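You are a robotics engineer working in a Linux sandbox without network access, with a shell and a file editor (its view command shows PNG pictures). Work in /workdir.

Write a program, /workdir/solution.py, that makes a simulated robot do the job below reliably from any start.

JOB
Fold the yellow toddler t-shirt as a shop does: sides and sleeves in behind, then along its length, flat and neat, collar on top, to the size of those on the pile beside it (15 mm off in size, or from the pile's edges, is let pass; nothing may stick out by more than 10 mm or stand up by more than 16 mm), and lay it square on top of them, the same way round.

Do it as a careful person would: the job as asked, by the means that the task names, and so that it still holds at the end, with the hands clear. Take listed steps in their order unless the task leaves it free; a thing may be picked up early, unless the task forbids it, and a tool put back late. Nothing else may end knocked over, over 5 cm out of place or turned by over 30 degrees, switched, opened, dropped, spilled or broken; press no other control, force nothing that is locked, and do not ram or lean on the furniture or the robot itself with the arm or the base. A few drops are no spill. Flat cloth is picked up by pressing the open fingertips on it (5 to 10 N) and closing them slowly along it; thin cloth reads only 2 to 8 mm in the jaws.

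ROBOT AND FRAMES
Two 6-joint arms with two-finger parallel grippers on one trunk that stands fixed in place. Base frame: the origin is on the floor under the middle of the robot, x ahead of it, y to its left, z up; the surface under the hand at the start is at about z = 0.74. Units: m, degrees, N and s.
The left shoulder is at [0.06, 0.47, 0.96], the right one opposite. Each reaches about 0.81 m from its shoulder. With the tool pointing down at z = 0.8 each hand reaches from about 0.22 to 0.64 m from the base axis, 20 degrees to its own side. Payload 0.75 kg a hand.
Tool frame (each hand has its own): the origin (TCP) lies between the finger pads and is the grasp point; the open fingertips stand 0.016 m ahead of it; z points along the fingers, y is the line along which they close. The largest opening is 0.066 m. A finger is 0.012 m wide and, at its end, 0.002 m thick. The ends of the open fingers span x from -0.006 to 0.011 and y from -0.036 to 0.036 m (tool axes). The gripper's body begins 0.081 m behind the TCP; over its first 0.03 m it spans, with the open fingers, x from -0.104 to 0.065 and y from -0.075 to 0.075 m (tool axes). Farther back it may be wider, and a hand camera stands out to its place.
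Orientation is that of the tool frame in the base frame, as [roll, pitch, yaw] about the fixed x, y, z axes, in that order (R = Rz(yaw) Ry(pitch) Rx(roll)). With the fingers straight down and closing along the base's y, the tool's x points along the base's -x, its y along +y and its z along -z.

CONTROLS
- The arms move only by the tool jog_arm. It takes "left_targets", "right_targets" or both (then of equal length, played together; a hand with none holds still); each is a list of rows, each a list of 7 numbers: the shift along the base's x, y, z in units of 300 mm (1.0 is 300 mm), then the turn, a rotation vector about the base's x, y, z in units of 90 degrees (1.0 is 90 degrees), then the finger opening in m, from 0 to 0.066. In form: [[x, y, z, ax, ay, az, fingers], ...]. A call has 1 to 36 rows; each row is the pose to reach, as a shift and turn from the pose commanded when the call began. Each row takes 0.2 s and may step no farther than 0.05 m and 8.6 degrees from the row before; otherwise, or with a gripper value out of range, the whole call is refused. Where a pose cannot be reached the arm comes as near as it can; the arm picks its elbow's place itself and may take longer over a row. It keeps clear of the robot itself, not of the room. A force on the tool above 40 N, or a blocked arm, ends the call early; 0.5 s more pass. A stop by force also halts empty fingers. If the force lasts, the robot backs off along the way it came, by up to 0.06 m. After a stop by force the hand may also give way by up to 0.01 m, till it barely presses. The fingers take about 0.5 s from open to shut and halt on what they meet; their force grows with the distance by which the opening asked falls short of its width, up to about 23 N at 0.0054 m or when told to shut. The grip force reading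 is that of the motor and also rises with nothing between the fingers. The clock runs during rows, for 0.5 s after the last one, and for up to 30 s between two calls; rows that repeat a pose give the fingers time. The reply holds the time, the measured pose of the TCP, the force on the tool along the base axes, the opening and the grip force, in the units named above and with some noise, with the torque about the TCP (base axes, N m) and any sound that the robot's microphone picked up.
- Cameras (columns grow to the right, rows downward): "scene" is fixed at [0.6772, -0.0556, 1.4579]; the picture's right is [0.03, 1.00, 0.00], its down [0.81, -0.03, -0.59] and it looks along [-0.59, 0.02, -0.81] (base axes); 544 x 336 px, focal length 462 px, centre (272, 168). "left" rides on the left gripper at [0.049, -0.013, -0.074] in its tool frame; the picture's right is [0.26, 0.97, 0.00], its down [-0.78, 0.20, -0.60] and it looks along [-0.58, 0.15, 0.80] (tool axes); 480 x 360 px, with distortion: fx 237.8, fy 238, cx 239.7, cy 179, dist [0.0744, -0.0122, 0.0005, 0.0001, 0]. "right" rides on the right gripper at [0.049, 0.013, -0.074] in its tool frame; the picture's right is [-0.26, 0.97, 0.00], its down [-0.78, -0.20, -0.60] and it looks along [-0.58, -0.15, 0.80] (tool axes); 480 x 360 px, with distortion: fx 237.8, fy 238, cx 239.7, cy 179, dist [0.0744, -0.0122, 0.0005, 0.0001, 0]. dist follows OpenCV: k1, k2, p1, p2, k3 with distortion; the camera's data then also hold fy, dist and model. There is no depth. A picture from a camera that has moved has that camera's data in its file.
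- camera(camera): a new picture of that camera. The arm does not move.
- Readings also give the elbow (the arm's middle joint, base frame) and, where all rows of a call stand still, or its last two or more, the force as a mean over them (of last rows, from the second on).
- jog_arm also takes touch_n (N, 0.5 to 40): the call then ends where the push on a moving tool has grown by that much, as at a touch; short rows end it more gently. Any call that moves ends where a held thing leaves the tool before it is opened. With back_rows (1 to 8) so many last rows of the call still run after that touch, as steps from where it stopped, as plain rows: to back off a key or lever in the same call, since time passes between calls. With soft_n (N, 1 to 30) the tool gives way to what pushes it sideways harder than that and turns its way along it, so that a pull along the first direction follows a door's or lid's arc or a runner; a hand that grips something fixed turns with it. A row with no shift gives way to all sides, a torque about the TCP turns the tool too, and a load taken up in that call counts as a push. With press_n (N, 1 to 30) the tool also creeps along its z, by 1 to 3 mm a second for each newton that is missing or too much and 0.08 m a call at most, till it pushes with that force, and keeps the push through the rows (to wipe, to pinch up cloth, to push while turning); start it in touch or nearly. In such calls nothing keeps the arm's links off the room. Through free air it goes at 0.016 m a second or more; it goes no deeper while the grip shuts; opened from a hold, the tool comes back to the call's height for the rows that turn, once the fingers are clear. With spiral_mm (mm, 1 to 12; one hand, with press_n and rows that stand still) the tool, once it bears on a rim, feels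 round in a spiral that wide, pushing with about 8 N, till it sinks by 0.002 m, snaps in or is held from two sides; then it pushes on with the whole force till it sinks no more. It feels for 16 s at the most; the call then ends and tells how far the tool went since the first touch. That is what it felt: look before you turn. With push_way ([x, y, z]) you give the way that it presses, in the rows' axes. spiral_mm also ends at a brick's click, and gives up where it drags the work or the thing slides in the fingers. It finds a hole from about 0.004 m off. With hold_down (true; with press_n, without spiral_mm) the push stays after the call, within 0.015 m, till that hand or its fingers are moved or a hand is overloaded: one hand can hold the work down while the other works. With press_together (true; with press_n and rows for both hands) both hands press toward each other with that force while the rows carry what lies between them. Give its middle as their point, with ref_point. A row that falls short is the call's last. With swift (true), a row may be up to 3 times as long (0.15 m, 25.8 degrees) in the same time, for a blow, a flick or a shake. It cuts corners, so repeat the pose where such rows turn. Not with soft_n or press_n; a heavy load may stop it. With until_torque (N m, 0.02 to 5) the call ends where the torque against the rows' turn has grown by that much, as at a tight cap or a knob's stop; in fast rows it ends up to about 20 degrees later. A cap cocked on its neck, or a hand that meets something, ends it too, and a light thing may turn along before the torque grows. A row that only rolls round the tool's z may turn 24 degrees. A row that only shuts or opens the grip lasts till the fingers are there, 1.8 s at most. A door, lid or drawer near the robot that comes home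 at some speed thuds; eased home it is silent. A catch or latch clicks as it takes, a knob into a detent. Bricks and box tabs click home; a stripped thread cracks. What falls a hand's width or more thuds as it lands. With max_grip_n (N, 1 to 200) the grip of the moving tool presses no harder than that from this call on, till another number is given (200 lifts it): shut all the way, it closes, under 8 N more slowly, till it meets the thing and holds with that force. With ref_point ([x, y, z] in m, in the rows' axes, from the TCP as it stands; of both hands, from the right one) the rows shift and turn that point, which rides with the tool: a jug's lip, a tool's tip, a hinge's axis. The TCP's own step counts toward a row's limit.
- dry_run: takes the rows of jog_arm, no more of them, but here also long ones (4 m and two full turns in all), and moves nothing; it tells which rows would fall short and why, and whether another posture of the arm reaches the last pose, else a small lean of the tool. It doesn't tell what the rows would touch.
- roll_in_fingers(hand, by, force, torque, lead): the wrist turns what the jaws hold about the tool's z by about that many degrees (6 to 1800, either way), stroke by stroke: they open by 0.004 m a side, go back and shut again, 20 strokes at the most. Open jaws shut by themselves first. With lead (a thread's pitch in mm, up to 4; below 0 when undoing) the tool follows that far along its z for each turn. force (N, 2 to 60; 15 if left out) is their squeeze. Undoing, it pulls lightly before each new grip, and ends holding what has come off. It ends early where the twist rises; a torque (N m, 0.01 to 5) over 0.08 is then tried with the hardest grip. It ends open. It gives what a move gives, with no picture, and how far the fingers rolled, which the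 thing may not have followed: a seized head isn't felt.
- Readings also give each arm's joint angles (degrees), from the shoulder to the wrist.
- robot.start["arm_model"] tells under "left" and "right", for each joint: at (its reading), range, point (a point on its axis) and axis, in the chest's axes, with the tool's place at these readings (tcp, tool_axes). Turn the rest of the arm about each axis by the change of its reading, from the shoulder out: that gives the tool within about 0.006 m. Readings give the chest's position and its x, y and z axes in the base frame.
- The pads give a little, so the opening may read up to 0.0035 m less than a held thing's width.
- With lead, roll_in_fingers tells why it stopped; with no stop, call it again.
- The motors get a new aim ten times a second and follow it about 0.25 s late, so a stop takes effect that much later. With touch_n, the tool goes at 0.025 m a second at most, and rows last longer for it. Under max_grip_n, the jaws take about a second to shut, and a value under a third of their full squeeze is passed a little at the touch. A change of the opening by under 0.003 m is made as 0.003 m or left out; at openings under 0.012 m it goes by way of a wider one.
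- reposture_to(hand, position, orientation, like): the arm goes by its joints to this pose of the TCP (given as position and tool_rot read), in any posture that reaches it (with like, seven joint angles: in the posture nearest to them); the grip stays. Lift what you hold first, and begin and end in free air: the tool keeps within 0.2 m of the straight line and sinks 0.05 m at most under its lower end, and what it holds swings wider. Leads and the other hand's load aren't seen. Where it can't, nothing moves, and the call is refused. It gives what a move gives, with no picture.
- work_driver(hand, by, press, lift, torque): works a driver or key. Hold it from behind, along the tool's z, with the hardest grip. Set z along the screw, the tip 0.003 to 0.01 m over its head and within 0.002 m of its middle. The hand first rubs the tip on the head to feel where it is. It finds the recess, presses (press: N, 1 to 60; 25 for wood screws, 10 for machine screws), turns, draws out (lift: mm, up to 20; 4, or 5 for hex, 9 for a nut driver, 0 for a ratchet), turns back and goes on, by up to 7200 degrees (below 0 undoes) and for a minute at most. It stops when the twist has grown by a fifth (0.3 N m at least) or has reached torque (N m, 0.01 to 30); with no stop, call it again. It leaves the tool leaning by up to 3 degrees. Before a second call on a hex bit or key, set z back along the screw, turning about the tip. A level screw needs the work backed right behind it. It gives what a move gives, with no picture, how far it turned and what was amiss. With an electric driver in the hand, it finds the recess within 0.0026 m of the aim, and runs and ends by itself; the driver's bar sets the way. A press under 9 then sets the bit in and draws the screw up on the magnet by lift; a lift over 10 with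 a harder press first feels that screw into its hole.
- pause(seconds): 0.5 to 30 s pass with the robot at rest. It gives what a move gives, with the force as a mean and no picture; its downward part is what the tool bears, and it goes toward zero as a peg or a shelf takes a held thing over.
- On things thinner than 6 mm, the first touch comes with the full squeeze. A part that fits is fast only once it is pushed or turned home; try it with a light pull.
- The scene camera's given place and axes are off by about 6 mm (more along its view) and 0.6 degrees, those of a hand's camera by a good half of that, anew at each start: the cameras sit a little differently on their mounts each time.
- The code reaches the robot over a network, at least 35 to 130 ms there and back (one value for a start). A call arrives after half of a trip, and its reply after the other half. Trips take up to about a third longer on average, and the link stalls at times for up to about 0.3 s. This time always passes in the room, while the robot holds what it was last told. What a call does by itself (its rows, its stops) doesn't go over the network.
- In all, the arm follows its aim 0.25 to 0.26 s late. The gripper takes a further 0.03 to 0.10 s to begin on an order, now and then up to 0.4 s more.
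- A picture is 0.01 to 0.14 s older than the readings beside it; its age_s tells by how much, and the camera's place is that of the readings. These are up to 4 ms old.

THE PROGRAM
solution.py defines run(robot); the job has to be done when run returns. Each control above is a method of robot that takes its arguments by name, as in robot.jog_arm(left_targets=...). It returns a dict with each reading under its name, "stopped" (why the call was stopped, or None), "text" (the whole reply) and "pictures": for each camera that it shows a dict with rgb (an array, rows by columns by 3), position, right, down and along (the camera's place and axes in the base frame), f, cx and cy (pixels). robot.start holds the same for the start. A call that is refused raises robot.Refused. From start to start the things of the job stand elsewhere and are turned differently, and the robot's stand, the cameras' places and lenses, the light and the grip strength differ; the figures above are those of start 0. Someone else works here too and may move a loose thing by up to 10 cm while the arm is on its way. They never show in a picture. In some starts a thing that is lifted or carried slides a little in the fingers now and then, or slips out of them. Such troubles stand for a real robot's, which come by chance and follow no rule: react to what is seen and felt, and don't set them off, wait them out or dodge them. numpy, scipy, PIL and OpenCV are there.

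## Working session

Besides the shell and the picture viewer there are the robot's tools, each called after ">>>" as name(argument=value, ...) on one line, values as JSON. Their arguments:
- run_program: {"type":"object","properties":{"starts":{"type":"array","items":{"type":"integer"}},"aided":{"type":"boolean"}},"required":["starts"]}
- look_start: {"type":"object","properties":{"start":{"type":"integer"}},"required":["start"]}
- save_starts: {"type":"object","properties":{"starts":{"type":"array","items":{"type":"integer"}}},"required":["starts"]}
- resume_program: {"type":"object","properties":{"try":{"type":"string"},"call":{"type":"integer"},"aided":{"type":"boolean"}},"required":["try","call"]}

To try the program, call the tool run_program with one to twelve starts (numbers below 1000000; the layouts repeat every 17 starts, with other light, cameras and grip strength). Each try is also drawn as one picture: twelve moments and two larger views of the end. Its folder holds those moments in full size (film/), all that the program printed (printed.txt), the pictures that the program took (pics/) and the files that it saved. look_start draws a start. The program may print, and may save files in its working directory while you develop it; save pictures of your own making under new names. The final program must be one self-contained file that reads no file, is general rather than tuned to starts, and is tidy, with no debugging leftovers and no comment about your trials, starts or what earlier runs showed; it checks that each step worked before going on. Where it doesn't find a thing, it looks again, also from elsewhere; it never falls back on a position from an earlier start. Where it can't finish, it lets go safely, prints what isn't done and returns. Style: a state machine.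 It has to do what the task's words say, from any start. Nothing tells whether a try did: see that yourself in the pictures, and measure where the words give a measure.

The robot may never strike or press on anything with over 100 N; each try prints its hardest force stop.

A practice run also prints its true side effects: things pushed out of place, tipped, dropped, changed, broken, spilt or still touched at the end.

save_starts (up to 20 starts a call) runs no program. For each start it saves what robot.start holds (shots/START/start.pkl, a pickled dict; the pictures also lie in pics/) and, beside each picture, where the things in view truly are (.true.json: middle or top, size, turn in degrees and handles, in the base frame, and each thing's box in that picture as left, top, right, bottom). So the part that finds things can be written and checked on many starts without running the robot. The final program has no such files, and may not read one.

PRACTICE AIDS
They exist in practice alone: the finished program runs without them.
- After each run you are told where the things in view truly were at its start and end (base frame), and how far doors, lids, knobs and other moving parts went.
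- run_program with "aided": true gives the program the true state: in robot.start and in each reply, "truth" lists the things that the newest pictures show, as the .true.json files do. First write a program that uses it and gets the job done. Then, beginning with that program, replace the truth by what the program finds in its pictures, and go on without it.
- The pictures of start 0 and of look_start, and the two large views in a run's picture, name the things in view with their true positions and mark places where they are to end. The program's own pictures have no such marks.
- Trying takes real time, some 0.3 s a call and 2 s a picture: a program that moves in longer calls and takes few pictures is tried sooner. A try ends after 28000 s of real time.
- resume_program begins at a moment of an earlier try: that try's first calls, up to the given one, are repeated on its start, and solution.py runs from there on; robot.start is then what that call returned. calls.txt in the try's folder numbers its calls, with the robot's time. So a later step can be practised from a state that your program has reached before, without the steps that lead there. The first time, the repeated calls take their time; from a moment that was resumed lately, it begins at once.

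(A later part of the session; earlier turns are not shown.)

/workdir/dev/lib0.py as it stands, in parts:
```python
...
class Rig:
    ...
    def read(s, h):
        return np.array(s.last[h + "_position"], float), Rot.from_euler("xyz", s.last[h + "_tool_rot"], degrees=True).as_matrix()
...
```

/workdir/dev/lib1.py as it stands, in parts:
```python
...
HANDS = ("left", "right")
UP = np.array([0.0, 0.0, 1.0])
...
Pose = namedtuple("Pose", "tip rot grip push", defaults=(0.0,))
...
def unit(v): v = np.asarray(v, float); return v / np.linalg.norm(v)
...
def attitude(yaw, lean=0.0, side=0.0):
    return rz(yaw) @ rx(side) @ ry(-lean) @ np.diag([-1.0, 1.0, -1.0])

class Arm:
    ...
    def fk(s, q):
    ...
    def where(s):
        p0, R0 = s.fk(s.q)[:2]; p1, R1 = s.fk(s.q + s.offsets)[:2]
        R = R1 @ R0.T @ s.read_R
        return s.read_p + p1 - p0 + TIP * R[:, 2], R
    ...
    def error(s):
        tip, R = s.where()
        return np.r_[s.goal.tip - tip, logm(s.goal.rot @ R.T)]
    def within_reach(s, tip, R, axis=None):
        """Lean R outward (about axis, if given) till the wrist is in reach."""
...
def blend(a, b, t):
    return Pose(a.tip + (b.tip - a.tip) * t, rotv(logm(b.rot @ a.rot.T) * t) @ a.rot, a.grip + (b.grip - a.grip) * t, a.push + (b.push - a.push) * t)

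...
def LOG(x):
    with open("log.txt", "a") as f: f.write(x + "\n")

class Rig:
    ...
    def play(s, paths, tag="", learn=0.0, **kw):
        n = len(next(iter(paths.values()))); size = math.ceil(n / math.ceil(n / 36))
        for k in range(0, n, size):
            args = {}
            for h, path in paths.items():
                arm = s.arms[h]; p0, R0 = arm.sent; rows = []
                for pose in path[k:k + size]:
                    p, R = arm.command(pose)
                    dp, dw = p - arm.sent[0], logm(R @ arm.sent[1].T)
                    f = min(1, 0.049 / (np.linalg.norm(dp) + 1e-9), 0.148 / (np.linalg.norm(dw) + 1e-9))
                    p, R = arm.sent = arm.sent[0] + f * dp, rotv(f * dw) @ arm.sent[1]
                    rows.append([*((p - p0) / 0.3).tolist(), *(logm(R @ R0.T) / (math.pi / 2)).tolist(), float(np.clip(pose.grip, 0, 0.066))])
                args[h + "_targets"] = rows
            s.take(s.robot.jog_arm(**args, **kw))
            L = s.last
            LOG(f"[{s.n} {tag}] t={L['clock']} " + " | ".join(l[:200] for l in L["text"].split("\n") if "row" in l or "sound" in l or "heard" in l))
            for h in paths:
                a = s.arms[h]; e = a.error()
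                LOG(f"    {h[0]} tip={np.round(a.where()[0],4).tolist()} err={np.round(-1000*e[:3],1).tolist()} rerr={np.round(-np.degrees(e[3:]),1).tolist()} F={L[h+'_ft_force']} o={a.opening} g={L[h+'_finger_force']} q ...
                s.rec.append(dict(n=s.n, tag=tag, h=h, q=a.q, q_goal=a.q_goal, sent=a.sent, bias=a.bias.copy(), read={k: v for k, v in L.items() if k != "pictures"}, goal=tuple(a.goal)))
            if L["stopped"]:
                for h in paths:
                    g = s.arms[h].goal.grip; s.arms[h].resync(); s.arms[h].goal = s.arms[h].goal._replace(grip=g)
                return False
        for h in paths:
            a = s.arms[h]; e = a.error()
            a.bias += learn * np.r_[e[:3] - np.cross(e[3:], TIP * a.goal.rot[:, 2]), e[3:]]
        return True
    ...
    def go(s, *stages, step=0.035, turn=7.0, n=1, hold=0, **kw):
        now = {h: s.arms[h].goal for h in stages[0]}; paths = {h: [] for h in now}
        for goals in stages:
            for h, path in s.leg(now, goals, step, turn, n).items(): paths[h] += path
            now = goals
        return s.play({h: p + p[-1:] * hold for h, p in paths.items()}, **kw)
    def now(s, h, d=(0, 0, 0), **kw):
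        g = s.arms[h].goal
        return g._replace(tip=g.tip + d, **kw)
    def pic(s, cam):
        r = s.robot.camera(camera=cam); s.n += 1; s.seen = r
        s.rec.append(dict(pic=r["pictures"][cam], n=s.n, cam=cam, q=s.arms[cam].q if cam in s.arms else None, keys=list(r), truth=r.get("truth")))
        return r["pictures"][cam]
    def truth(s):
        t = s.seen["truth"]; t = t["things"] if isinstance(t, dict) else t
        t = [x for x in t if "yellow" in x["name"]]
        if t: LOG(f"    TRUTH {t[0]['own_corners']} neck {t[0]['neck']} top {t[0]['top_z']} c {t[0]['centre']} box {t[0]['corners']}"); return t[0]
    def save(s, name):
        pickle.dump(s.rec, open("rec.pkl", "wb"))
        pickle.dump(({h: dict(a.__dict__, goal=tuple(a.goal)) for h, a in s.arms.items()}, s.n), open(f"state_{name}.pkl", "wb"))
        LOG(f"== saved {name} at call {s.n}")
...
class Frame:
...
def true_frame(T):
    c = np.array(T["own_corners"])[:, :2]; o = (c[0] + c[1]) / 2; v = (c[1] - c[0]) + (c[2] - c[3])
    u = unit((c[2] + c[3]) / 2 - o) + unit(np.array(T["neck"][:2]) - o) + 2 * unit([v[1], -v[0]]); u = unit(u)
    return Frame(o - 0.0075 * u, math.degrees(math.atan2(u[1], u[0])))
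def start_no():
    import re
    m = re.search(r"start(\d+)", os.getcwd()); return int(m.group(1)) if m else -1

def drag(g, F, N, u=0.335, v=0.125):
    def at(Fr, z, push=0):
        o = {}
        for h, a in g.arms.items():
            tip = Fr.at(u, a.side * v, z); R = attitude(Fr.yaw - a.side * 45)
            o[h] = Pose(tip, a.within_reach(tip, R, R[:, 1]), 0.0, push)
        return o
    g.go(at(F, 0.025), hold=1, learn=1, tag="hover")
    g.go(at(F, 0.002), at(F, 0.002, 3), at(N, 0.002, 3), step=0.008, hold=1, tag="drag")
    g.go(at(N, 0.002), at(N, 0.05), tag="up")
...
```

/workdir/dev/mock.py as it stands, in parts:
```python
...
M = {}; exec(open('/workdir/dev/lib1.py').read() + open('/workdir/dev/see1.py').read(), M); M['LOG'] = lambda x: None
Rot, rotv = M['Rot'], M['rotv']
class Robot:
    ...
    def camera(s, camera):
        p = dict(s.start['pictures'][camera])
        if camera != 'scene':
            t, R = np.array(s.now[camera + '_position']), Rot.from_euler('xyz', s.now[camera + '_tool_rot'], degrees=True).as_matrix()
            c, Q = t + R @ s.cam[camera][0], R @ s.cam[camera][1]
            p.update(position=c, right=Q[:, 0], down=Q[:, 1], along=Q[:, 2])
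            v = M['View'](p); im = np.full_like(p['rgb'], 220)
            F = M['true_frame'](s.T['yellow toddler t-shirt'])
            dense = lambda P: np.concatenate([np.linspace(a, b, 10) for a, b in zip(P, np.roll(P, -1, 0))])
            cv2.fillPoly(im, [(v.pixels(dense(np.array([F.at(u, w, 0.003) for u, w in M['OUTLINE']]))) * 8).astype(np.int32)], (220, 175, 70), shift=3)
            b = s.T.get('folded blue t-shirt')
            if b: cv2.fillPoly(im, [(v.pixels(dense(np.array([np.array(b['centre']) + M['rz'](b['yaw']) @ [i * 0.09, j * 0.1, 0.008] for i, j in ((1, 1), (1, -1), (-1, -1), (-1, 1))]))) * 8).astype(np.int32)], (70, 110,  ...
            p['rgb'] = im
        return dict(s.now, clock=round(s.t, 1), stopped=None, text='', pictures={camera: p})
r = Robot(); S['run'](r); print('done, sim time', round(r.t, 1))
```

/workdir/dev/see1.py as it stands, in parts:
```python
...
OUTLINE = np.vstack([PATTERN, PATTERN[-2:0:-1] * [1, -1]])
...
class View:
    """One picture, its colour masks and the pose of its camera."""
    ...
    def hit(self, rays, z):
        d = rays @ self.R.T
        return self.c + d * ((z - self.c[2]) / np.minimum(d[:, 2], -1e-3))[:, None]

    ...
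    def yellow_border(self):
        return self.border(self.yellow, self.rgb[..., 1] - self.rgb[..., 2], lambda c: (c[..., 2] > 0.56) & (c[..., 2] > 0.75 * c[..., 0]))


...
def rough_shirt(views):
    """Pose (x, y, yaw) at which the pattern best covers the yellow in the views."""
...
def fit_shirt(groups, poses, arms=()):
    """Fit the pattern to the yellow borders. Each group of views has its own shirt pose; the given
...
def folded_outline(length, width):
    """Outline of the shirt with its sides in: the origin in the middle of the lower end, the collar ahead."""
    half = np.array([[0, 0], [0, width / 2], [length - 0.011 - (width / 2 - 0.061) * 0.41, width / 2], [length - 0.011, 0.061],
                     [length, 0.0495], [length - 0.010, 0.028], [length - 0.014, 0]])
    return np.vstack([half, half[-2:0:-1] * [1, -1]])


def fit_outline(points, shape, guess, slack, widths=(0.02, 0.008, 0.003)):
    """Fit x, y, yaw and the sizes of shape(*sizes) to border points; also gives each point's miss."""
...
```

```bash
cd /workdir/dev; python3 - <<'E'
s=open('lib1.py').read()
s=s.replace('''            if L["stopped"]:
''','''            if L["stopped"] or "out of reach" in L["text"]:
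''')
s=s[:s.index("def drag(g")]
open('lib2.py','w').write(s)
E
cat > exp2.py <<'E'

Nip = namedtuple("Nip", "at out width rot")
def snap(g, cams=HANDS): return [View(g.pic(c), g.arms.get(c)) for c in cams]
def frame_of(p): return Frame(p[:2], math.degrees(p[2]))
def report(g, F, tag):
    T = true_frame(g.truth()); LOG(f"    FIT {tag} err {np.round((F.o - T.o)[:2] * 1000, 1)} {F.yaw - T.yaw:.1f} at {F.o.round(3)} {F.yaw:.1f} " + " ".join(f"{np.degrees(a.offsets).round(1)} {(a.mount[:3]*1000).round(1)}" for a in g.arms.values()))
def view_from(g, x, y, z, yaw, lean, tag="view"):
    g.go({h: Pose(np.array([x, a.side * y, z]), attitude(-a.side * yaw, lean), 0.066) for h, a in g.arms.items()}, tag=tag, step=0.045, turn=8)
    return snap(g)
def recalibrated(g):
    for a in g.arms.values(): a.goal = Pose(*a.where(), a.goal.grip)
def survey(g):
    V = [View(p, g.arms.get(c)) for c, p in g.robot.start["pictures"].items()]
    for v in [(0.42, 0.13, 1.10, 0, 0), (0.34, 0.14, 0.95, 25, -10), (0.42, 0.17, 1.02, 75, 5), (0.50, 0.17, 0.95, 35, 15)]:
        V += view_from(g, *v)
    P, sh = fit_shirt([V], [rough_shirt(V)[0]], list(g.arms.values())); recalibrated(g)
    g.groups, g.poses = [V], list(P)
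    F = frame_of(P[0]); report(g, F, "survey"); LOG(str([(int(a), int(b)) for _, a, b in sh]))
    return F
def relook(g):
    V = view_from(g, 0.55, 0.15, 0.95, 20, 10) + view_from(g, 0.36, 0.14, 1.0, 0, -5)
    P, sh = fit_shirt(g.groups + [V], g.poses + [rough_shirt(V)[0]], list(g.arms.values())); recalibrated(g)
    g.groups.append(V); g.poses = list(P)
    F = frame_of(P[-1]); report(g, F, "relook"); LOG(str([(int(a), int(b)) for k, a, b in sh if k == len(P) - 1]))
    return F
def drag(g, F, N, u=0.30, v=0.135):
    def at(Fr, z, push=0):
        o = {}
        for h, a in g.arms.items():
            tip = Fr.at(u, a.side * v, z); R = attitude(Fr.yaw - a.side * 45)
            o[h] = Pose(tip, a.within_reach(tip, R), 0.0, push)
        return o
    g.go(at(F, 0.03), hold=1, learn=1, tag="hover")
    g.go(at(F, 0.004), at(F, 0.004, 2), at(N, 0.004, 2), step=0.01, hold=1, tag="drag")
    g.go(at(N, 0.004), at(N, 0.05), tag="up")
def tilted(yaw, toward, lean):
    return rotv(np.cross(toward, UP) * math.radians(lean)) @ attitude(yaw)
def nip(arm, at, out, width, yaw, scoop=4.0, R=None):
    R = rotv(np.cross(UP, out) * math.radians(scoop)) @ (attitude(yaw) if R is None else R)
    return Nip(at, out, width, arm.within_reach(at + out * 0.025, R, R[:, 1]))
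def jaws(n, share, z, push=0.0):
    y = n.rot[:, 1] * np.sign(n.rot[:, 1] @ n.out); half = n.width * share / 2
    tip = n.at + y * half; tip[2] = n.at[2] + z + abs(y[2]) * half + 0.006 * abs(n.rot[2, 0])
    return Pose(tip, n.rot, 2 * half, push)
def near_fit(view, polygon, at, z, radius=0.085):
    P = view.hit(view.yellow_border(), z); P = P[np.linalg.norm((P - at)[:, :2], axis=1) < radius]
    if len(P) < 20: return np.zeros(3), 0, 0
    shape = polygon - at[:2]
    p, miss = fit_outline(P, lambda: shape, np.r_[at[:2], 0.0], np.array([0.01, 0.01, 0.04]), (0.015, 0.006, 0.002))
    return np.r_[p[:2] - at[:2], 0], len(P), np.mean(abs(miss) < 0.003)
def placed(F, polygon): return polygon @ F.R[:2, :2].T + F.o[:2]
def pinch(g, nips, polygon, zfit=0.743, hover=0.04, tag="pinch", force=8, tries=2, depth=0.002):
    P = lambda f, z, push=0: {h: jaws(n, f, z, push) for h, n in nips.items()}
    nips = dict(nips); done = {}
    for attempt in range(tries):
        g.go(P(1, hover + 0.035), P(1, hover), hold=1, learn=1, tag=tag + " hover", step=0.045, turn=8)
        for h, n in nips.items():
            d, count, share = near_fit(snap(g, [h])[0], polygon, n.at, zfit)
            LOG(f"    NEAR {tag} {h} {np.round(d * 1000, 1)} {count} {share:.2f}")
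            if count > 30 and share > 0.5: nips[h] = n._replace(at=n.at + d - 0.005 * attempt * n.out); polygon = polygon + d[:2] * (len(nips) == 1)
        g.go(P(1, 0.016), P(1, depth), P(1, depth, 2), step=0.012, hold=1, tag=tag + " press")
        for h in nips:
            a = g.arms[h]; J = a.fk(a.q)[2]; give = float(J[2] ** 2 @ a.GIVE); e = a.error()
            a.bias[2] += np.clip((a.force[2] - force) * give, -0.007, 0.006)
        g.go(P(1, depth, 2), hold=1, tag=tag + " press2"); [g.pic(h) for h in nips]
        g.go(P(0, depth, 2), n=8, hold=2, tag=tag + " shut"); [g.pic(h) for h in nips]
        LOG("    PINCH " + tag + " " + str({h: g.arms[h].opening for h in nips}))
        for h in list(nips):
            if g.arms[h].opening > 0.0005: done[h] = nips.pop(h)
        if not nips: break
        g.go({h: g.now(h, UP * 0.03, push=0, grip=0.02) for h in nips}, tag="again")
    return {**nips, **done}
def swing(g, ends, height=0.8, n=18, **kw):
    paths = {}
    for h, end in ends.items():
        a = g.now(h, push=0); r = np.linalg.norm((end.tip - a.tip)[:2]) / 2; paths[h] = []
        for t in np.linspace(0, 1, n + 1)[1:]:
            tip = a.tip + (end.tip - a.tip) * (1 - math.cos(math.pi * t)) / 2 + UP * height * r * math.sin(math.pi * t)
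            paths[h].append(Pose(tip, g.arms[h].within_reach(tip, blend(a, end, t).rot), 0.0))
    return g.play(paths, **kw)
def let_go(g, ways, tag="off"):
    """ways: hand -> (opening, sweep vector)"""
    g.go({h: g.now(h, grip=w) for h, (w, d) in ways.items()}, tag="open")
    g.go({h: g.now(h, d) for h, (w, d) in ways.items()}, {h: g.now(h, d + UP * 0.07) for h, (w, d) in ways.items()}, step=0.03, n=3, tag=tag)
def outline(views, z): return np.concatenate([v.hit(v.yellow_border(), z) for v in views])
def things(g):
    t = g.seen["truth"]; t = t["things"] if isinstance(t, dict) else t
    return {x["name"].split()[1]: x for x in t}
def box(length, width): return np.array([[0, -0.5], [0, 0.5], [1, 0.5], [1, -0.5]]) * [length, width]

def sides(g, F, c):
    U = F.R[:, 0]; m2 = c.get("m2", 0.19); poly = placed(F, OUTLINE)
    for near, far in (HANDS, HANDS[::-1]):
        s = g.arms[near].side; V = s * F.R[:, 1]; at = lambda u, v, z=0.0: F.at(u, s * v, z)
        kind, gather = c["hem"]; hand = far if c["mode"] == "both" else near
        if kind == "v": u, v, out, w, yaw, scoop = 0.018, 0.15 - gather, V, gather + 0.016, 0, 4
        if kind == "cloth": u, v, out, w, yaw, scoop = 0.018, 0.145 - gather, V, gather, 0, 0
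        if kind == "diag": u, v, out, w, yaw, scoop = gather * 0.707, 0.15 - gather * 0.707, unit(V - U), gather + 0.012, 45, 4
        if kind == "u": u, v, out, w, yaw, scoop = gather, 0.138, -U, gather + 0.014, 90, 4
        hem = nip(g.arms[hand], at(u, v), out, w, F.yaw + s * yaw, scoop)
        yaw_end = yaw * (1 - 2 * c.get("mirror", 0)); ahead = unit(-V - U * (kind == "diag") * c.get("mirror", 0))
        hem_end = Pose(at(u + c.get("du", 0), m2 - v, 0.015), tilted(F.yaw + s * yaw_end, -ahead, c.get("lean", 0)), 0.0)
        hem_off = (c.get("open", 0.016), ahead * c.get("sweep", 0.035))
        if c["sleeve"] == "A": u, v, out, yaw, ahead = 0.298, 0.213, V, 0, -V
        else: u, v, out, yaw, ahead = 0.280, 0.200, 0.845 * V - 0.534 * U, 32, -0.845 * V - 0.534 * U
        sleeve = nip(g.arms[near], at(u, v), out, 0.038, F.yaw + s * yaw)
        sleeve_end = Pose(at(u, m2 - v, 0.014 if s > 0 else 0.022), attitude(F.yaw - s * yaw), 0.0)
        sleeve_off = (0.02, ahead * (0.025 if c["sleeve"] == "A" else 0.04))
        if c["mode"] == "both":
            g.go({h: g.now(h)._replace(tip=np.r_[g.now(h).tip[:2], max(g.now(h).tip[2], 0.86)]) for h in HANDS} if s > 0 else
                 {far: Pose(np.array([0.36, 0.14, 0.90]), attitude(-30), 0.04), near: Pose(np.array([0.42, -0.17, 0.90]), attitude(0), 0.04)}, tag="swap", step=0.045, turn=8)
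            pinch(g, {near: sleeve, far: hem}, poly, tag="both")
            swing(g, {near: sleeve_end, far: hem_end}, tag="arc"); snap(g); g.truth()
            let_go(g, {near: sleeve_off, far: hem_off}); snap(g); g.pic("scene"); g.truth()
        else:
            g.go({far: Pose(np.array([0.42, -s * 0.20, 0.96]), attitude(s * 80, 25), 0.066)}, tag="watch", step=0.045, turn=8)
            pinch(g, {near: hem}, poly, tag="hem")
            swing(g, {near: hem_end}, n=12, tag="arc"); snap(g); g.truth()
            let_go(g, {near: hem_off}); snap(g); g.truth()
            d = -(0.02 - c.get("du", 0)) * U
            pinch(g, {near: sleeve._replace(at=sleeve.at + d)}, poly + d[:2], tag="sleeve")
            swing(g, {near: sleeve_end}, tag="arc"); snap(g); g.truth()
            let_go(g, {near: sleeve_off}); snap(g); g.pic("scene"); g.truth()
    g.save("sides")

def lengthwise(g, F, c):
    V = view_from(g, 0.50, 0.15, 0.98, 50, 0) + view_from(g, 0.36, 0.14, 0.96, 60, -5); g.truth()
    p, miss = fit_outline(outline(V, 0.747), folded_outline, [*F.o[:2], math.radians(F.yaw), 0.406, 0.18], np.array([0.05, 0.05, 0.2, 0.01, 0.02]))
    LOG(f"    STRIP {p.round(4)} {np.mean(abs(miss) < 0.004):.2f}")
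    F = frame_of(p); U, W = F.R[:, 0], F.R[:, 1]; L = p[3]; gather, v = c["lg"], c["lv"]
    nips = pinch(g, {h: nip(a, F.at(gather, a.side * v), -U, gather + 0.015, 0, 4, tilted(F.yaw - a.side * 90, -a.side * W, 15)) for h, a in g.arms.items()},
                 placed(F, folded_outline(*p[3:])), zfit=0.746, hover=0.045, tag="length", depth=0.003)
    g.save("hem"); T0 = g.truth(); half = (nips["left"].at - nips["right"].at) @ W / 2
    end_u = L - 0.014 - gather
    if c["length"] == "direct":
        swing(g, {h: Pose(F.at(end_u, a.side * half, 0.03), tilted(F.yaw - a.side * 90, -a.side * W, 20), 0.0) for h, a in g.arms.items()}, n=24, tag="over")
        sweep = 0.02
    else:
        P = lambda u, z, lean: {h: Pose(F.at(u, a.side * half, z), rotv(np.cross(U, UP) * math.radians(lean)) @ tilted(F.yaw - a.side * 90, -a.side * W, 18), 0.0) for h, a in g.arms.items()}
        g.go(P(gather, 0.03, 0), P(gather + 0.005, 0.10, 5), P(gather + 0.02, 0.165, 5), P(gather + 0.08, 0.175, 0), P(gather + 0.14, 0.165, -5), step=0.025, tag="pull")
        snap(g); g.pic("scene"); T1 = g.truth(); d = (np.array(T1["neck"]) - T0["neck"]) * [1, 1, 0]; LOG(f"    SLID {d}")
        F = Frame(F.o + d, F.yaw); lean = c.get("llean", -20)
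        g.go(P(end_u - 0.06, 0.125, lean / 2), P(end_u - 0.02, 0.075, lean), P(end_u, 0.03, lean), step=0.022, tag="over")
        sweep = 0.04
    snap(g); g.pic("scene"); g.truth()
    let_go(g, {h: (0.024, U * sweep) for h in HANDS}); g.pic("scene"); g.truth()
    x = F.at(0.3, 0)[0]
    V = view_from(g, x + 0.03, 0.15, 0.96, 60, 0) + view_from(g, x - 0.06, 0.14, 0.96, 10, 0); g.pic("scene"); g.truth()
    p, miss = fit_outline(outline(V, 0.753), box, [*F.at(0.2, 0)[:2], p[2], 0.2, 0.18], np.array([0.05, 0.05, 0.2, 0.03, 0.02]))
    LOG(f"    PACK {p.round(4)} {np.mean(abs(miss) < 0.004):.2f}")
    g.save("length")
    return p

def transfer(g, p, c):
    F = frame_of(p); U, W = F.R[:, 0], F.R[:, 1]; L = p[3]; a = g.arms["right"]
    g.go({"left": Pose(np.array([0.44, 0.27, 0.86]), attitude(-85, 35), 0.066), "right": Pose(np.array([0.40, -0.38, 1.02]), attitude(0, -10), 0.066)}, step=0.045, turn=8); snap(g)
    B = things(g)["blue"]; Pf = Frame(B["centre"], B["yaw"] + 90); Pf.o[2] = 0.78; D = Pf.R[:, 0]; LOG(f"    PILE {B}")
    over = Pose(Pf.at(0.06, 0, 0.17), attitude(Pf.yaw, -22), 0.066)
    g.go({"right": over}, step=0.045); g.pic("right")
    inner, scoop = c["edge"]
    if scoop < 10: n = nip(a, F.at(inner, 0), -U, inner + 0.016, F.yaw + 90, scoop)
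    else: w = 0.055; n = nip(a, F.at(w * math.cos(math.radians(scoop)) - 0.012, 0), -U, w, F.yaw + 90, scoop)
    if scoop < 10: pinch(g, {"right": n}, placed(F, box(*p[3:])), zfit=0.75, hover=0.05, tag="edge", depth=0.004)
    else:
        g.go({"right": jaws(n, 1, 0.09)}, {"right": jaws(n, 1, 0.04)}, hold=1, learn=1, tag="edge hover", step=0.045, turn=8)
        d, count, share = near_fit(snap(g, ["right"])[0], placed(F, box(*p[3:])), F.at(0, 0), 0.75, 0.12); LOG(f"    NEAR edge {np.round(d * 1000, 1)} {count} {share:.2f}")
        n = n._replace(at=n.at + d)
        g.go({"right": jaws(n, 1, 0.001)}, {"right": jaws(n, 1, 0.001, 1)}, step=0.012, hold=1, tag="edge down")
        J = a.fk(a.q)[2]; a.bias[2] += np.clip((a.force[2] - 4) * float(J[2] ** 2 @ a.GIVE), -0.005, 0.006)
        n = n._replace(at=n.at + U * (inner + 0.012 - 0.015))
        g.go({"right": jaws(n, 1, 0.001, 1)}, step=0.006, hold=1, tag="edge under"); snap(g)
        y = n.rot[:, 1] * np.sign(n.rot[:, 1] @ n.out); tip = jaws(n, 1, 0.002).tip + y * n.width / 2
        g.go({"right": Pose(tip, n.rot, 0.0, 1)}, n=8, hold=2, tag="edge shut"); LOG(f"    PINCH edge {a.opening}")
        inner = inner - 0.015
    snap(g); g.pic("scene"); g.truth(); g.save("edge")
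    s = g.now("right", push=0); R = attitude(F.yaw + 90)
    g.go(*[{"right": Pose(s.tip + U * u + UP * z, blend(s, s._replace(rot=R), t).rot, 0.0)} for u, z, t in [(0, 0.06, 0), (0.02, 0.13, 0.4), (0.06, 0.19, 0.8), (0.07, 0.24, 1)]], step=0.025, hold=1, tag="lift")
    snap(g); g.pic("scene"); g.truth()
    start = Pf.at(0.14, 0, 0.20); R = attitude(Pf.yaw - 90)
    g.go({"right": Pose((g.now("right").tip + start) / 2, attitude(0), 0.0)}, {"right": Pose(start, R, 0.0)}, turn=6, hold=2, learn=0.7, tag="carry"); g.pic("scene"); g.pic("right"); g.truth()
    g.save("carry")
    lean = c.get("lay", 0) if Pf.at(-0.1, 0)[0] > 0.30 else 0
    end = -L / 2 + inner + 0.006; hang = L - inner
    way = [(0.135, hang - 0.022, 0), (0.07, hang - 0.035, 0.2), (end + 0.085, 0.10, 0.5), (end + 0.05, 0.06, 0.8), (end + 0.025, 0.026, 1), (end, 0.018, 1)]
    g.go(*[{"right": Pose(Pf.at(u, 0, z), tilted(Pf.yaw - 90, D, lean * t), 0.0)} for u, z, t in way], step=0.018, hold=1, tag="lay"); g.pic("scene"); g.pic("right"); g.truth()
    if lean: let_go(g, {"right": (0.03, -D * 0.035)})
    else: let_go(g, {"right": (0.05, -D * min(0.03, max(0, g.now("right").tip[0] - 0.24)))})
    g.go({"right": over}, step=0.045, turn=8); g.pic("right"); g.pic("scene"); T = g.truth(); LOG(f"    END {things(g)}")
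    loc = lambda q: np.round(1000 * ((np.array(q) - Pf.o) @ Pf.R)).astype(int).tolist()
    LOG(f"    RESULT top {T['top_z'] - 0.78:.3f} corners {[loc(q) for q in T['corners']]} neck {loc(T['neck'])} own {[loc(q) for q in T['own_corners']]}")
    side = Pose(Pf.at(0, 0.19, 0.0), attitude(Pf.yaw - 90, 25), 0.066)
    g.go({"right": side._replace(tip=side.tip + UP * 0.12)}, {"right": side}, step=0.045, turn=8); g.pic("right")
    g.save("end")
E
cat > e8.py <<'E'
VARIANTS = [
    dict(mode="first", hem=("v", 0.026), lean=0, sleeve="A", length="direct", lg=0.025, lv=0.062, edge=(0.030, 4)),
    dict(mode="first", hem=("v", 0.020), lean=30, sleeve="A", length="pull", lg=0.025, lv=0.062, edge=(0.040, 4), lay=30),
    dict(mode="first", hem=("diag", 0.026), mirror=1, lean=20, du=0.01, sleeve="A", length="pull", lg=0.03, lv=0.065, edge=(0.040, 38), lay=35),
    dict(mode="first", hem=("v", 0.020), lean=30, du=0.015, sleeve="B", length="pull", lg=0.02, lv=0.062, edge=(0.025, 4)),
    dict(mode="both", hem=("diag", 0.026), mirror=1, lean=20, sleeve="A", length="pull", lg=0.025, lv=0.062, edge=(0.030, 4), lay=30),
    dict(mode="both", hem=("diag", 0.026), mirror=0, lean=30, sleeve="B", length="direct", lg=0.025, lv=0.055, edge=(0.040, 38), lay=35),
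    dict(mode="both", hem=("diag", 0.020), mirror=0.5, lean=30, sleeve="B", length="pull", lg=0.03, lv=0.055, llean=0, edge=(0.035, 20)),
    dict(mode="both", hem=("u", 0.020), mirror=0, lean=35, sleeve="A", length="pull", lg=0.025, lv=0.07, edge=(0.040, 4)),
    dict(mode="first", hem=("v", 0.026), lean=30, du=0.01, sleeve="B", length="pull", lg=0.025, lv=0.07, llean=-30, edge=(0.045, 38)),
    dict(mode="first", hem=("diag", 0.026), mirror=0.5, lean=30, du=0.01, sleeve="B", length="pull", lg=0.025, lv=0.05, edge=(0.030, 4)),
    dict(mode="first", hem=("cloth", 0.024), lean=30, du=0.01, sleeve="A", length="pull", lg=0.035, lv=0.062, edge=(0.048, 4), lay=30),
    dict(mode="both", hem=("diag", 0.034), mirror=0.5, lean=30, sleeve="A", length="pull", lg=0.025, lv=0.062, edge=(0.035, 20), lay=30),
]
def run(robot):
    g = Rig(robot); c = VARIANTS[(start_no() // 17) % 12]; LOG(str(c))
    F = survey(g); N = Frame([0.275, 0.0], 0)
    for k in range(3):
        if np.abs(F.at(0, 0) - N.at(0, 0))[0] < 0.007 and max(abs(F.at(0, 0)[1]), abs(F.at(0.3, 0)[1])) < 0.012: break
        drag(g, F, N); F = relook(g)
    g.save("drag")
    sides(g, F, c)
    transfer(g, lengthwise(g, F, c), c)
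E
cat lib2.py see1.py exp2.py e8.py > ../solution.py
python3 - <<'E'
s=open('/workdir/dev/mock.py').read()
s=s.replace("return dict(s.now, clock=round(s.t, 1), stopped=None, text='', pictures={camera: p})","return dict(s.now, clock=round(s.t, 1), stopped=None, text='', pictures={camera: p}, truth=list(s.T.values()))")
s=s.replace("""            F = M['true_frame'](s.T['yellow toddler t-shirt'])
""","""            F = M['true_frame'](s.T['yellow toddler t-shirt']) if s.t < 9 else M['Frame']([0.275, 0], 0)
""")
open('/workdir/dev/mock.py','w').write(s)
E
for k in 24 25 26 27 28 29 30 31 32 33 34 35; do python3 mock.py $((k*17+1)) 2>&1 | tail -3; grep -c "IK miss" /tmp/mock/start$((k*17+1))/log.txt; done
```

```text
done, sim time 139.2
0
unreachable left [0.673 0.073 0.817] [  24.   70.   36.   61.   39. -113.]
unreachable left [0.686 0.073 0.834] [  24.   70.   37.   73.   36. -128.]
done, sim time 140.8
8
unreachable left [0.681 0.076 0.824] [  24.   70.   37.   66.   37. -120.]
unreachable left [0.678 0.076 0.825] [  24.   70.   35.   61.   40. -113.]
done, sim time 143.8
6
unreachable left [0.677 0.074 0.82 ] [  24.   70.   37.   65.   37. -118.]
unreachable left [0.69  0.074 0.839] [  24.   70.   38.   77.   35. -133.]
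done, sim time 139.2
8
unreachable left [0.686 0.074 0.832] [  24.   70.   37.   72.   36. -127.]
unreachable left [0.683 0.074 0.834] [  24.   70.   35.   65.   38. -118.]
done, sim time 111.2
8
done, sim time 110.4
0
unreachable left [0.676 0.065 0.799] [ 28.  70.  35.  39.  31. -91.]
unreachable right [ 0.675 -0.064  0.799] [ 28.  70.  35.  39.  31. -91.]
done, sim time 111.0
2
unreachable left [0.672 0.081 0.811] [  24.   70.   36.   57.   40. -110.]
unreachable left [0.687 0.081 0.827] [  23.   70.   36.   67.   37. -122.]
done, sim time 112.0
7
unreachable right [ 0.646 -0.079  0.807] [  24.   70.   35.   55.   50. -106.]
unreachable left [0.685 0.08  0.856] [  22.   70.   36.   80.   42. -137.]
done, sim time 141.0
14
unreachable right [ 0.644 -0.059  0.802] [ 27.  70.  35.  49.  44. -98.]
unreachable left [0.661 0.06  0.815] [  26.   70.   36.   57.   40. -107.]
done, sim time 140.6
12
unreachable left [0.676 0.074 0.82 ] [  24.   70.   37.   64.   38. -117.]
unreachable left [0.672 0.074 0.821] [  24.   70.   35.   59.   40. -110.]
done, sim time 140.4
5
unreachable left [0.686 0.074 0.832] [  24.   70.   37.   72.   36. -127.]
unreachable left [0.683 0.074 0.834] [  24.   70.   35.   65.   38. -118.]
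done, sim time 111.4
8
```

```bash
cd /tmp/mock; grep -E "NEAR|PINCH|STRIP|PACK|FIT" start477/log.txt | cut -c1-150; grep -E "^\[|^    [lr] tip" start477/log.txt | cut -c1-175 | sed -n 18,125p
```

```text
    FIT survey err [-5.  -1.9] 0.4 at [ 0.222 -0.012  0.74 ] 2.0 [ 0.4 -0.2  0.1  0.2  0.6  0.8] [-0.4  1.5  1.9] [ 0.2 -0.1  0.2  0.1  0.1 -0.2] [ 1.
    FIT relook err [43.6  9.8] -1.4 at [0.27 0.   0.74] 0.2 [ 0.3 -0.  -0.   0.3  0.6  0.5] [-0.2  1.6  1.6] [ 0.2 -0.   0.1  0.1  0.1 -0. ] [ 1.2 -0.
    NEAR both left [ 2.1 -1.9  0. ] 141 1.00
    NEAR both right [ 1.3 -1.9  0. ] 141 1.00
    PINCH both {'left': 0.002, 'right': 0.002}
    NEAR both right [0.7 0.2 0. ] 145 1.00
    NEAR both left [1.1 1.8 0. ] 130 1.00
    PINCH both {'right': 0.002, 'left': 0.002}
    STRIP [ 0.272  -0.0015  0.0044  0.3998  0.4492] 0.44
    NEAR length left [0.1 0.  0. ] 92 1.00
    NEAR length right [0. 0. 0.] 95 1.00
    PINCH length {'left': 0.002, 'right': 0.002}
    PACK [ 0.4555 -0.0033  0.113   0.2028  0.2975] 0.25
    NEAR edge right [0. 0. 0.] 0 0.00
    PINCH edge {'right': 0.002}
    l tip=[0.5759, 0.1402, 0.7397] err=[0.9, 5.2, -4.3] rerr=[0.3, 0.4, 0.7] F=[0.5, 0.8, 0.6] o=0.002 g=0.0 q=[32, 66, 38, 0, 69, -13]
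    r tip=[0.5761, -0.1397, 0.7397] err=[1.1, -4.7, -4.3] rerr=[-0.1, 0.4, -0.6] F=[0.1, 0.8, -0.8] o=0.002 g=0.1 q=[32, 66, 39, 0, 69, -12]
[15 up] t=12.6 
    l tip=[0.5797, 0.1377, 0.8012] err=[4.7, 2.7, 11.2] rerr=[-0.5, -0.8, 0.7] F=[0.5, 0.8, 0.6] o=0.002 g=0.0 q=[32, 60, 38, 0, 73, -13]
    r tip=[0.5808, -0.1367, 0.8033] err=[5.8, -1.7, 13.3] rerr=[0.8, -0.9, -0.6] F=[0.1, 0.8, -0.8] o=0.002 g=0.1 q=[32, 61, 37, 0, 74, -12]
[16 view] t=14.0 
    l tip=[0.5517, 0.1496, 0.9632] err=[1.7, -0.4, 13.2] rerr=[-0.5, -0.6, 0.9] F=[0.5, 0.8, 0.6] o=0.066 g=0.0 q=[34, 44, 39, -3, 87, 14]
    r tip=[0.5512, -0.1489, 0.9632] err=[1.2, 1.1, 13.2] rerr=[1.1, -0.5, -0.8] F=[0.1, 0.8, -0.8] o=0.066 g=0.1 q=[34, 43, 39, -2, 86, 15]
[19 view] t=15.6 
    l tip=[0.3582, 0.1421, 1.0068] err=[-1.8, 2.1, 6.8] rerr=[-0.3, 0.8, 0.5] F=[0.5, 0.8, 0.6] o=0.066 g=0.0 q=[45, 20, 70, 4, 93, 45]
    r tip=[0.3578, -0.1414, 1.0068] err=[-2.2, -1.4, 6.8] rerr=[1.1, 0.6, -0.6] F=[0.1, 0.8, -0.8] o=0.066 g=0.1 q=[45, 19, 71, 5, 93, 46]
[(89, 89), (92, 92), (132, 132), (135, 135)]
[22 swap] t=16.4 
    l tip=[0.3627, 0.1444, 1.018] err=[3.2, 2.3, 11.4] rerr=[-1.0, 0.2, 0.9] F=[0.5, 0.8, 0.6] o=0.066 g=0.0 q=[44, 20, 69, 5, 94, 45]
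    r tip=[0.3588, -0.1451, 1.0134] err=[0.4, -3.9, 6.8] rerr=[1.1, 0.6, -1.0] F=[0.1, 0.8, -0.8] o=0.066 g=0.1 q=[44, 18, 71, 6, 93, 46]
[23 both hover] t=19.0 
    l tip=[0.5658, 0.2384, 0.7769] err=[-1.6, 5.4, -4.4] rerr=[0.1, 1.8, 0.4] F=[0.5, 0.8, 0.6] o=0.038 g=0.0 q=[23, 53, 57, 4, 70, 22]
    r tip=[0.2728, 0.1407, 0.7778] err=[-1.8, -4.4, -5.7] rerr=[-0.6, 0.2, -0.8] F=[0.1, 0.8, -0.8] o=0.038 g=0.1 q=[75, 62, 41, -17, 61, 36]
[26 both press] t=21.0 
    l tip=[0.5707, 0.2288, 0.7437] err=[1.3, -2.3, 0.4] rerr=[-0.1, -0.3, -0.2] F=[0.5, 0.8, 0.6] o=0.038 g=0.0 q=[24, 56, 57, 4, 64, 22]
    r tip=[0.2789, 0.1406, 0.7425] err=[3.0, -2.6, -3.1] rerr=[-0.3, 0.2, -0.4] F=[0.1, 0.8, -0.8] o=0.038 g=0.1 q=[75, 66, 41, -17, 57, 36]
[27 both press2] t=22.0 
    l tip=[0.5705, 0.2289, 0.7367] err=[1.1, -2.2, -6.6] rerr=[-0.1, -0.3, -0.2] F=[0.5, 0.8, 0.6] o=0.038 g=0.0 q=[24, 57, 57, 4, 63, 22]
    r tip=[0.2788, 0.1404, 0.7355] err=[2.9, -2.8, -10.1] rerr=[-0.3, 0.2, -0.4] F=[0.1, 0.8, -0.8] o=0.038 g=0.1 q=[75, 66, 41, -17, 56, 37]
[30 both shut] t=24.6 
    l tip=[0.5698, 0.2079, 0.7357] err=[0.3, -4.2, -6.3] rerr=[0.1, -0.4, 0.1] F=[0.5, 0.8, 0.6] o=0.002 g=0.0 q=[26, 59, 53, 3, 65, 24]
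    r tip=[0.2945, 0.1296, 0.7466] err=[5.2, -0.3, 2.3] rerr=[0.5, -0.2, 0.1] F=[0.1, 0.8, -0.8] o=0.002 g=0.1 q=[73, 62, 47, -17, 53, 35]
[33 arc] t=28.8 
    l tip=[0.5664, -0.0242, 0.7443] err=[-1.8, -2.2, -9.7] rerr=[0.4, -0.2, 0.3] F=[0.5, 0.8, 0.6] o=0.002 g=0.0 q=[44, 69, 37, -1, 39, 45]
    r tip=[0.2916, 0.0571, 0.7511] err=[3.3, -1.5, -3.9] rerr=[1.9, 0.9, 0.1] F=[0.1, 0.8, -0.8] o=0.002 g=0.1 q=[68, 46, 79, -11, 35, 121]
[36 open] t=29.6 
    l tip=[0.5664, -0.0242, 0.7443] err=[-1.8, -2.2, -9.7] rerr=[0.4, -0.2, 0.3] F=[0.5, 0.8, 0.6] o=0.02 g=0.0 q=[44, 69, 37, -1, 39, 45]
    r tip=[0.2916, 0.0571, 0.7511] err=[3.3, -1.5, -3.9] rerr=[1.9, 0.9, 0.1] F=[0.1, 0.8, -0.8] o=0.016 g=0.1 q=[68, 46, 79, -11, 35, 121]
[37 off] t=31.4 
    l tip=[0.5711, -0.0547, 0.8365] err=[2.8, -7.7, 12.5] rerr=[-1.0, -1.7, -0.1] F=[0.5, 0.8, 0.6] o=0.02 g=0.0 q=[46, 63, 35, -3, 40, 47]
    r tip=[0.2654, 0.0417, 0.8361] err=[1.8, 8.0, 11.1] rerr=[3.4, 0.1, 1.2] F=[0.1, 0.8, -0.8] o=0.016 g=0.1 q=[71, 32, 87, -11, 40, 122]
[41 swap] t=33.4 
    l tip=[0.3608, 0.1374, 0.9039] err=[0.8, -2.6, 3.9] rerr=[-0.1, -1.9, -0.5] F=[0.5, 0.8, 0.6] o=0.04 g=0.0 q=[48, 21, 89, -2, 69, 18]
    r tip=[0.4257, -0.1677, 0.8996] err=[5.7, 2.3, -0.4] rerr=[1.3, 0.6, 0.4] F=[0.1, 0.8, -0.8] o=0.04 g=0.1 q=[39, 26, 81, 1, 73, 38]
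[42 both hover] t=35.8 
    r tip=[0.5687, -0.2312, 0.7754] err=[-0.1, -0.3, -5.9] rerr=[1.3, 1.4, 0.4] F=[0.1, 0.8, -0.8] o=0.038 g=0.1 q=[23, 53, 56, 6, 70, 21]
    l tip=[0.2758, -0.1452, 0.7752] err=[0.3, -0.3, -8.4] rerr=[0.7, -1.8, 0.6] F=[0.5, 0.8, 0.6] o=0.038 g=0.0 q=[76, 63, 40, -19, 60, 37]
[45 both press] t=37.8 
    r tip=[0.5672, -0.2319, 0.7401] err=[-2.2, -1.1, -3.2] rerr=[-0.2, 0.4, 0.0] F=[0.1, 0.8, -0.8] o=0.038 g=0.1 q=[24, 56, 58, 4, 65, 22]
    l tip=[0.279, -0.1408, 0.7429] err=[2.5, 2.3, -2.8] rerr=[0.3, 0.2, 0.4] F=[0.5, 0.8, 0.6] o=0.038 g=0.0 q=[75, 65, 42, -18, 56, 37]
[46 both press2] t=38.8 
    r tip=[0.567, -0.232, 0.7331] err=[-2.4, -1.2, -10.2] rerr=[-0.2, 0.4, 0.0] F=[0.1, 0.8, -0.8] o=0.038 g=0.1 q=[24, 57, 58, 4, 64, 22]
    l tip=[0.279, -0.1406, 0.7359] err=[2.4, 2.5, -9.8] rerr=[0.3, 0.2, 0.4] F=[0.5, 0.8, 0.6] o=0.038 g=0.0 q=[75, 66, 42, -18, 55, 37]
[49 both shut] t=41.4 
    r tip=[0.5697, -0.2075, 0.7359] err=[0.3, 4.3, -6.1] rerr=[-0.1, -0.4, -0.0] F=[0.1, 0.8, -0.8] o=0.002 g=0.1 q=[26, 59, 53, 4, 66, 24]
    l tip=[0.295, -0.1295, 0.7469] err=[5.1, 0.2, 2.6] rerr=[-0.5, -0.2, -0.0] F=[0.5, 0.8, 0.6] o=0.002 g=0.0 q=[73, 62, 48, -18, 52, 36]
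[52 arc] t=45.6 
    r tip=[0.5692, 0.0294, 0.759] err=[1.2, 5.4, -3.0] rerr=[0.2, -0.9, 0.2] F=[0.1, 0.8, -0.8] o=0.002 g=0.1 q=[44, 69, 35, -1, 41, 44]
    l tip=[0.2914, -0.0567, 0.751] err=[2.8, 1.6, -4.0] rerr=[-1.1, 2.0, -0.2] F=[0.5, 0.8, 0.6] o=0.002 g=0.0 q=[68, 46, 78, -9, 37, 120]
[55 open] t=46.4 
    r tip=[0.5692, 0.0294, 0.759] err=[1.2, 5.4, -3.0] rerr=[0.2, -0.9, 0.2] F=[0.1, 0.8, -0.8] o=0.02 g=0.1 q=[44, 69, 35, -1, 41, 44]
    l tip=[0.2914, -0.0567, 0.751] err=[2.8, 1.6, -4.0] rerr=[-1.1, 2.0, -0.2] F=[0.5, 0.8, 0.6] o=0.016 g=0.0 q=[68, 46, 78, -9, 37, 120]
[56 off] t=48.2 
    r tip=[0.5682, 0.0544, 0.8378] err=[0.3, 5.4, 5.8] rerr=[0.3, -1.1, 0.7] F=[0.1, 0.8, -0.8] o=0.02 g=0.1 q=[46, 62, 37, -2, 40, 46]
    l tip=[0.2651, -0.0415, 0.8362] err=[1.3, -8.0, 11.2] rerr=[-2.6, 1.2, -1.2] F=[0.5, 0.8, 0.6] o=0.016 g=0.0 q=[70, 33, 86, -10, 41, 120]
[60 view] t=51.4 
    l tip=[0.5058, 0.1484, 0.9792] err=[5.8, -1.6, -0.8] rerr=[-0.7, -0.2, -0.5] F=[0.5, 0.8, 0.6] o=0.066 g=0.0 q=[35, 43, 35, 0, 99, -15]
    r tip=[0.5055, -0.1485, 0.99] err=[5.5, 1.5, 10.0] rerr=[0.0, -2.7, -0.1] F=[0.1, 0.8, -0.8] o=0.066 g=0.1 q=[36, 42, 37, -2, 98, -14]
[63 view] t=52.8 
    l tip=[0.3609, 0.1374, 0.9655] err=[0.9, -2.6, 5.5] rerr=[-1.1, -0.8, -0.5] F=[0.5, 0.8, 0.6] o=0.066 g=0.0 q=[48, 21, 76, -1, 86, -13]
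    r tip=[0.3611, -0.1372, 0.9642] err=[1.1, 2.8, 4.2] rerr=[-0.4, -2.3, -0.1] F=[0.1, 0.8, -0.8] o=0.066 g=0.1 q=[49, 22, 76, -3, 86, -10]
[66 length hover] t=54.8 
    l tip=[0.2758, 0.0607, 0.7837] err=[-1.1, 0.1, -4.2] rerr=[-0.7, -0.5, -0.6] F=[0.5, 0.8, 0.6] o=0.04 g=0.0 q=[60, 27, 107, 8, 30, -37]
    r tip=[0.2767, -0.0637, 0.7823] err=[-0.7, -0.3, -5.7] rerr=[-1.3, -2.2, 0.1] F=[0.1, 0.8, -0.8] o=0.04 g=0.1 q=[61, 27, 107, 3, 31, -32]
[69 length press] t=56.8 
    l tip=[0.2757, 0.0629, 0.7439] err=[-1.2, 2.4, -2.1] rerr=[0.4, 0.2, -0.0] F=[0.5, 0.8, 0.6] o=0.04 g=0.0 q=[60, 33, 107, 9, 26, -38]
    r tip=[0.276, -0.0656, 0.7439] err=[-1.4, -2.2, -2.0] rerr=[-0.3, 0.2, 0.0] F=[0.1, 0.8, -0.8] o=0.04 g=0.1 q=[60, 32, 107, 9, 26, -39]
[70 length press2] t=57.8 
    l tip=[0.2756, 0.0631, 0.7369] err=[-1.3, 2.5, -9.1] rerr=[0.4, 0.2, -0.0] F=[0.5, 0.8, 0.6] o=0.04 g=0.0 q=[60, 34, 107, 9, 25, -38]
    r tip=[0.276, -0.0658, 0.7369] err=[-1.4, -2.3, -9.0] rerr=[-0.3, 0.2, 0.0] F=[0.1, 0.8, -0.8] o=0.04 g=0.1 q=[60, 33, 107, 10, 25, -39]
[73 length shut] t=60.4 
    l tip=[0.3019, 0.0594, 0.7389] err=[5.1, -1.3, -5.6] rerr=[-0.3, -0.1, 0.4] F=[0.5, 0.8, 0.6] o=0.002 g=0.0 q=[57, 35, 103, 10, 26, -41]
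    r tip=[0.3023, -0.0619, 0.739] err=[4.9, 1.4, -5.6] rerr=[0.3, -0.1, -0.5] F=[0.1, 0.8, -0.8] o=0.002 g=0.1 q=[57, 35, 104, 11, 26, -42]
[76 pull] t=63.8 
    l tip=[0.4435, 0.0584, 0.9017] err=[6.7, -2.9, -3.3] rerr=[-0.8, -0.3, 0.4] F=[0.5, 0.8, 0.6] o=0.002 g=0.0 q=[40, 38, 63, 18, 71, -53]
    r tip=[0.4439, -0.0597, 0.9017] err=[6.6, 3.0, -3.3] rerr=[0.8, -0.3, -0.3] F=[0.1, 0.8, -0.8] o=0.002 g=0.1 q=[40, 38, 63, 18, 71, -54]
[80 over] t=67.0 
    l tip=[0.6387, 0.0611, 0.7659] err=[6.1, -1.0, -4.1] rerr=[-1.0, -0.3, 1.2] F=[0.5, 0.8, 0.6] o=0.002 g=0.0 q=[26, 71, 36, 46, 46, -95]
    r tip=[0.6391, -0.0607, 0.7659] err=[6.0, 1.2, -4.1] rerr=[1.0, -0.3, -1.0] F=[0.1, 0.8, -0.8] o=0.002 g=0.1 q=[26, 71, 35, 46, 47, -96]
[84 open] t=67.8 
    l tip=[0.6387, 0.0611, 0.7659] err=[6.1, -1.0, -4.1] rerr=[-1.0, -0.3, 1.2] F=[0.5, 0.8, 0.6] o=0.024 g=0.0 q=[26, 71, 36, 46, 46, -95]
    r tip=[0.6391, -0.0607, 0.7659] err=[6.0, 1.2, -4.1] rerr=[1.0, -0.3, -1.0] F=[0.1, 0.8, -0.8] o=0.024 g=0.1 q=[26, 71, 35, 46, 47, -96]
[85 off] t=69.6 
    l tip=[0.6771, 0.0598, 0.8445] err=[4.5, -2.5, 4.5] rerr=[-1.4, -0.0, 1.5] F=[0.5, 0.8, 0.6] o=0.024 g=0.0 q=[24, 67, 37, 59, 40, -111]
    r tip=[0.68, -0.0576, 0.8513] err=[6.8, 4.1, 11.3] rerr=[1.7, -0.9, -1.3] F=[0.1, 0.8, -0.8] o=0.024 g=0.1 q=[24, 67, 36, 59, 41, -111]
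[87 view] t=72.0 
    l tip=[0.6061, 0.1444, 0.97] err=[4.1, -5.6, 10.0] rerr=[-0.8, -0.9, 0.7] F=[0.5, 0.8, 0.6] o=0.066 g=0.0 q=[31, 47, 33, 0, 77, -29]
    r tip=[0.6059, -0.1441, 0.97] err=[3.9, 5.9, 10.0] rerr=[1.4, -0.7, -0.7] F=[0.1, 0.8, -0.8] o=0.066 g=0.1 q=[31, 47, 33, 0, 78, -28]
[90 view] t=74.0 
    l tip=[0.5154, 0.1338, 0.9636] err=[3.3, -6.2, 3.6] rerr=[-0.5, 0.8, 0.2] F=[0.5, 0.8, 0.6] o=0.066 g=0.0 q=[36, 48, 30, 1, 99, 26]
    r tip=[0.5152, -0.1334, 0.9635] err=[3.2, 6.6, 3.5] rerr=[1.8, 0.8, -0.3] F=[0.1, 0.8, -0.8] o=0.066 g=0.1 q=[36, 47, 33, 2, 97, 26]
[94 ] t=76.8 
    l tip=[0.4411, 0.2688, 0.8538] err=[1.1, -1.2, -6.2] rerr=[-0.6, 0.7, 0.8] F=[0.5, 0.8, 0.6] o=0.066 g=0.0 q=[11, 19, 112, 47, 48, -105]
    r tip=[0.4016, -0.3788, 1.022] err=[1.6, 1.2, 2.0] rerr=[1.6, 1.0, -0.1] F=[0.1, 0.8, -0.8] o=0.066 g=0.1 q=[12, 7, 87, 4, 97, 13]
[97 ] t=78.0 
    r tip=[0.513, -0.3989, 0.947] err=[5.6, 1.6, -3.0] rerr=[1.2, 1.2, -0.0] F=[0.1, 0.8, -0.8] o=0.066 g=0.1 q=[9, 41, 49, -2, 113, -8]
[99 edge hover] t=81.2 
    r tip=[0.4647, 0.0032, 0.7881] err=[2.2, 5.8, -4.1] rerr=[0.9, -0.5, 0.1] F=[0.1, 0.8, -0.8] o=0.046 g=0.1 q=[49, 62, 37, 2, 72, -48]
[101 edge press] t=83.2 
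    r tip=[0.458, -0.0078, 0.7374] err=[-4.5, -5.3, -8.8] rerr=[-1.1, 0.9, 0.0] F=[0.1, 0.8, -0.8] o=0.046 g=0.1 q=[48, 66, 40, 2, 69, -49]
[102 edge press2] t=84.2 
    r tip=[0.4578, -0.008, 0.7304] err=[-4.7, -5.4, -15.8] rerr=[-1.1, 0.9, 0.0] F=[0.1, 0.8, -0.8] o=0.046 g=0.1 q=[48, 66, 40, 2, 68, -49]
[104 edge shut] t=86.8 
```

```bash
cd /workdir/dev; python3 - <<'E'
s=open('exp2.py').read()
s=s.replace('''hem_off = (c.get("open", 0.016), ahead * c.get("sweep", 0.035))''','''hem_off = (c.get("open", 0.016), unit(ahead - V) * c.get("sweep", 0.035))''')
s=s.replace('''-U, gather + 0.015, 0, 4, tilted''','''-U, gather + 0.013, 0, c.get("ls", 7), tilted''')
s=s.replace('''tag="length", depth=0.003)''','''tag="length", depth=0.002, force=7)''')
s=s.replace('''tag="edge", depth=0.004)''','''tag="edge", depth=0.003, force=7)''')
open('exp2.py','w').write(s)
s=open('e8.py').read()
s=s.replace('lg=0.03, lv=0.065,','lg=0.03, lv=0.065, ls=4,').replace('lg=0.02, lv=0.062,','lg=0.02, lv=0.062, ls=10,').replace('lg=0.025, lv=0.07, edge','lg=0.025, lv=0.07, ls=10, edge').replace('lg=0.025, lv=0.05,','lg=0.025, lv=0.05, ls=4,')
s=s.replace('(0.030, 4), lay','(0.030, 7), lay').replace('(0.040, 4))','(0.040, 7))')
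open('e8.py','w').write(s)
E
cat lib2.py see1.py exp2.py e8.py > ../solution.py; python3 mock.py 502 | tail -1
```

```text
done, sim time 111.4
```

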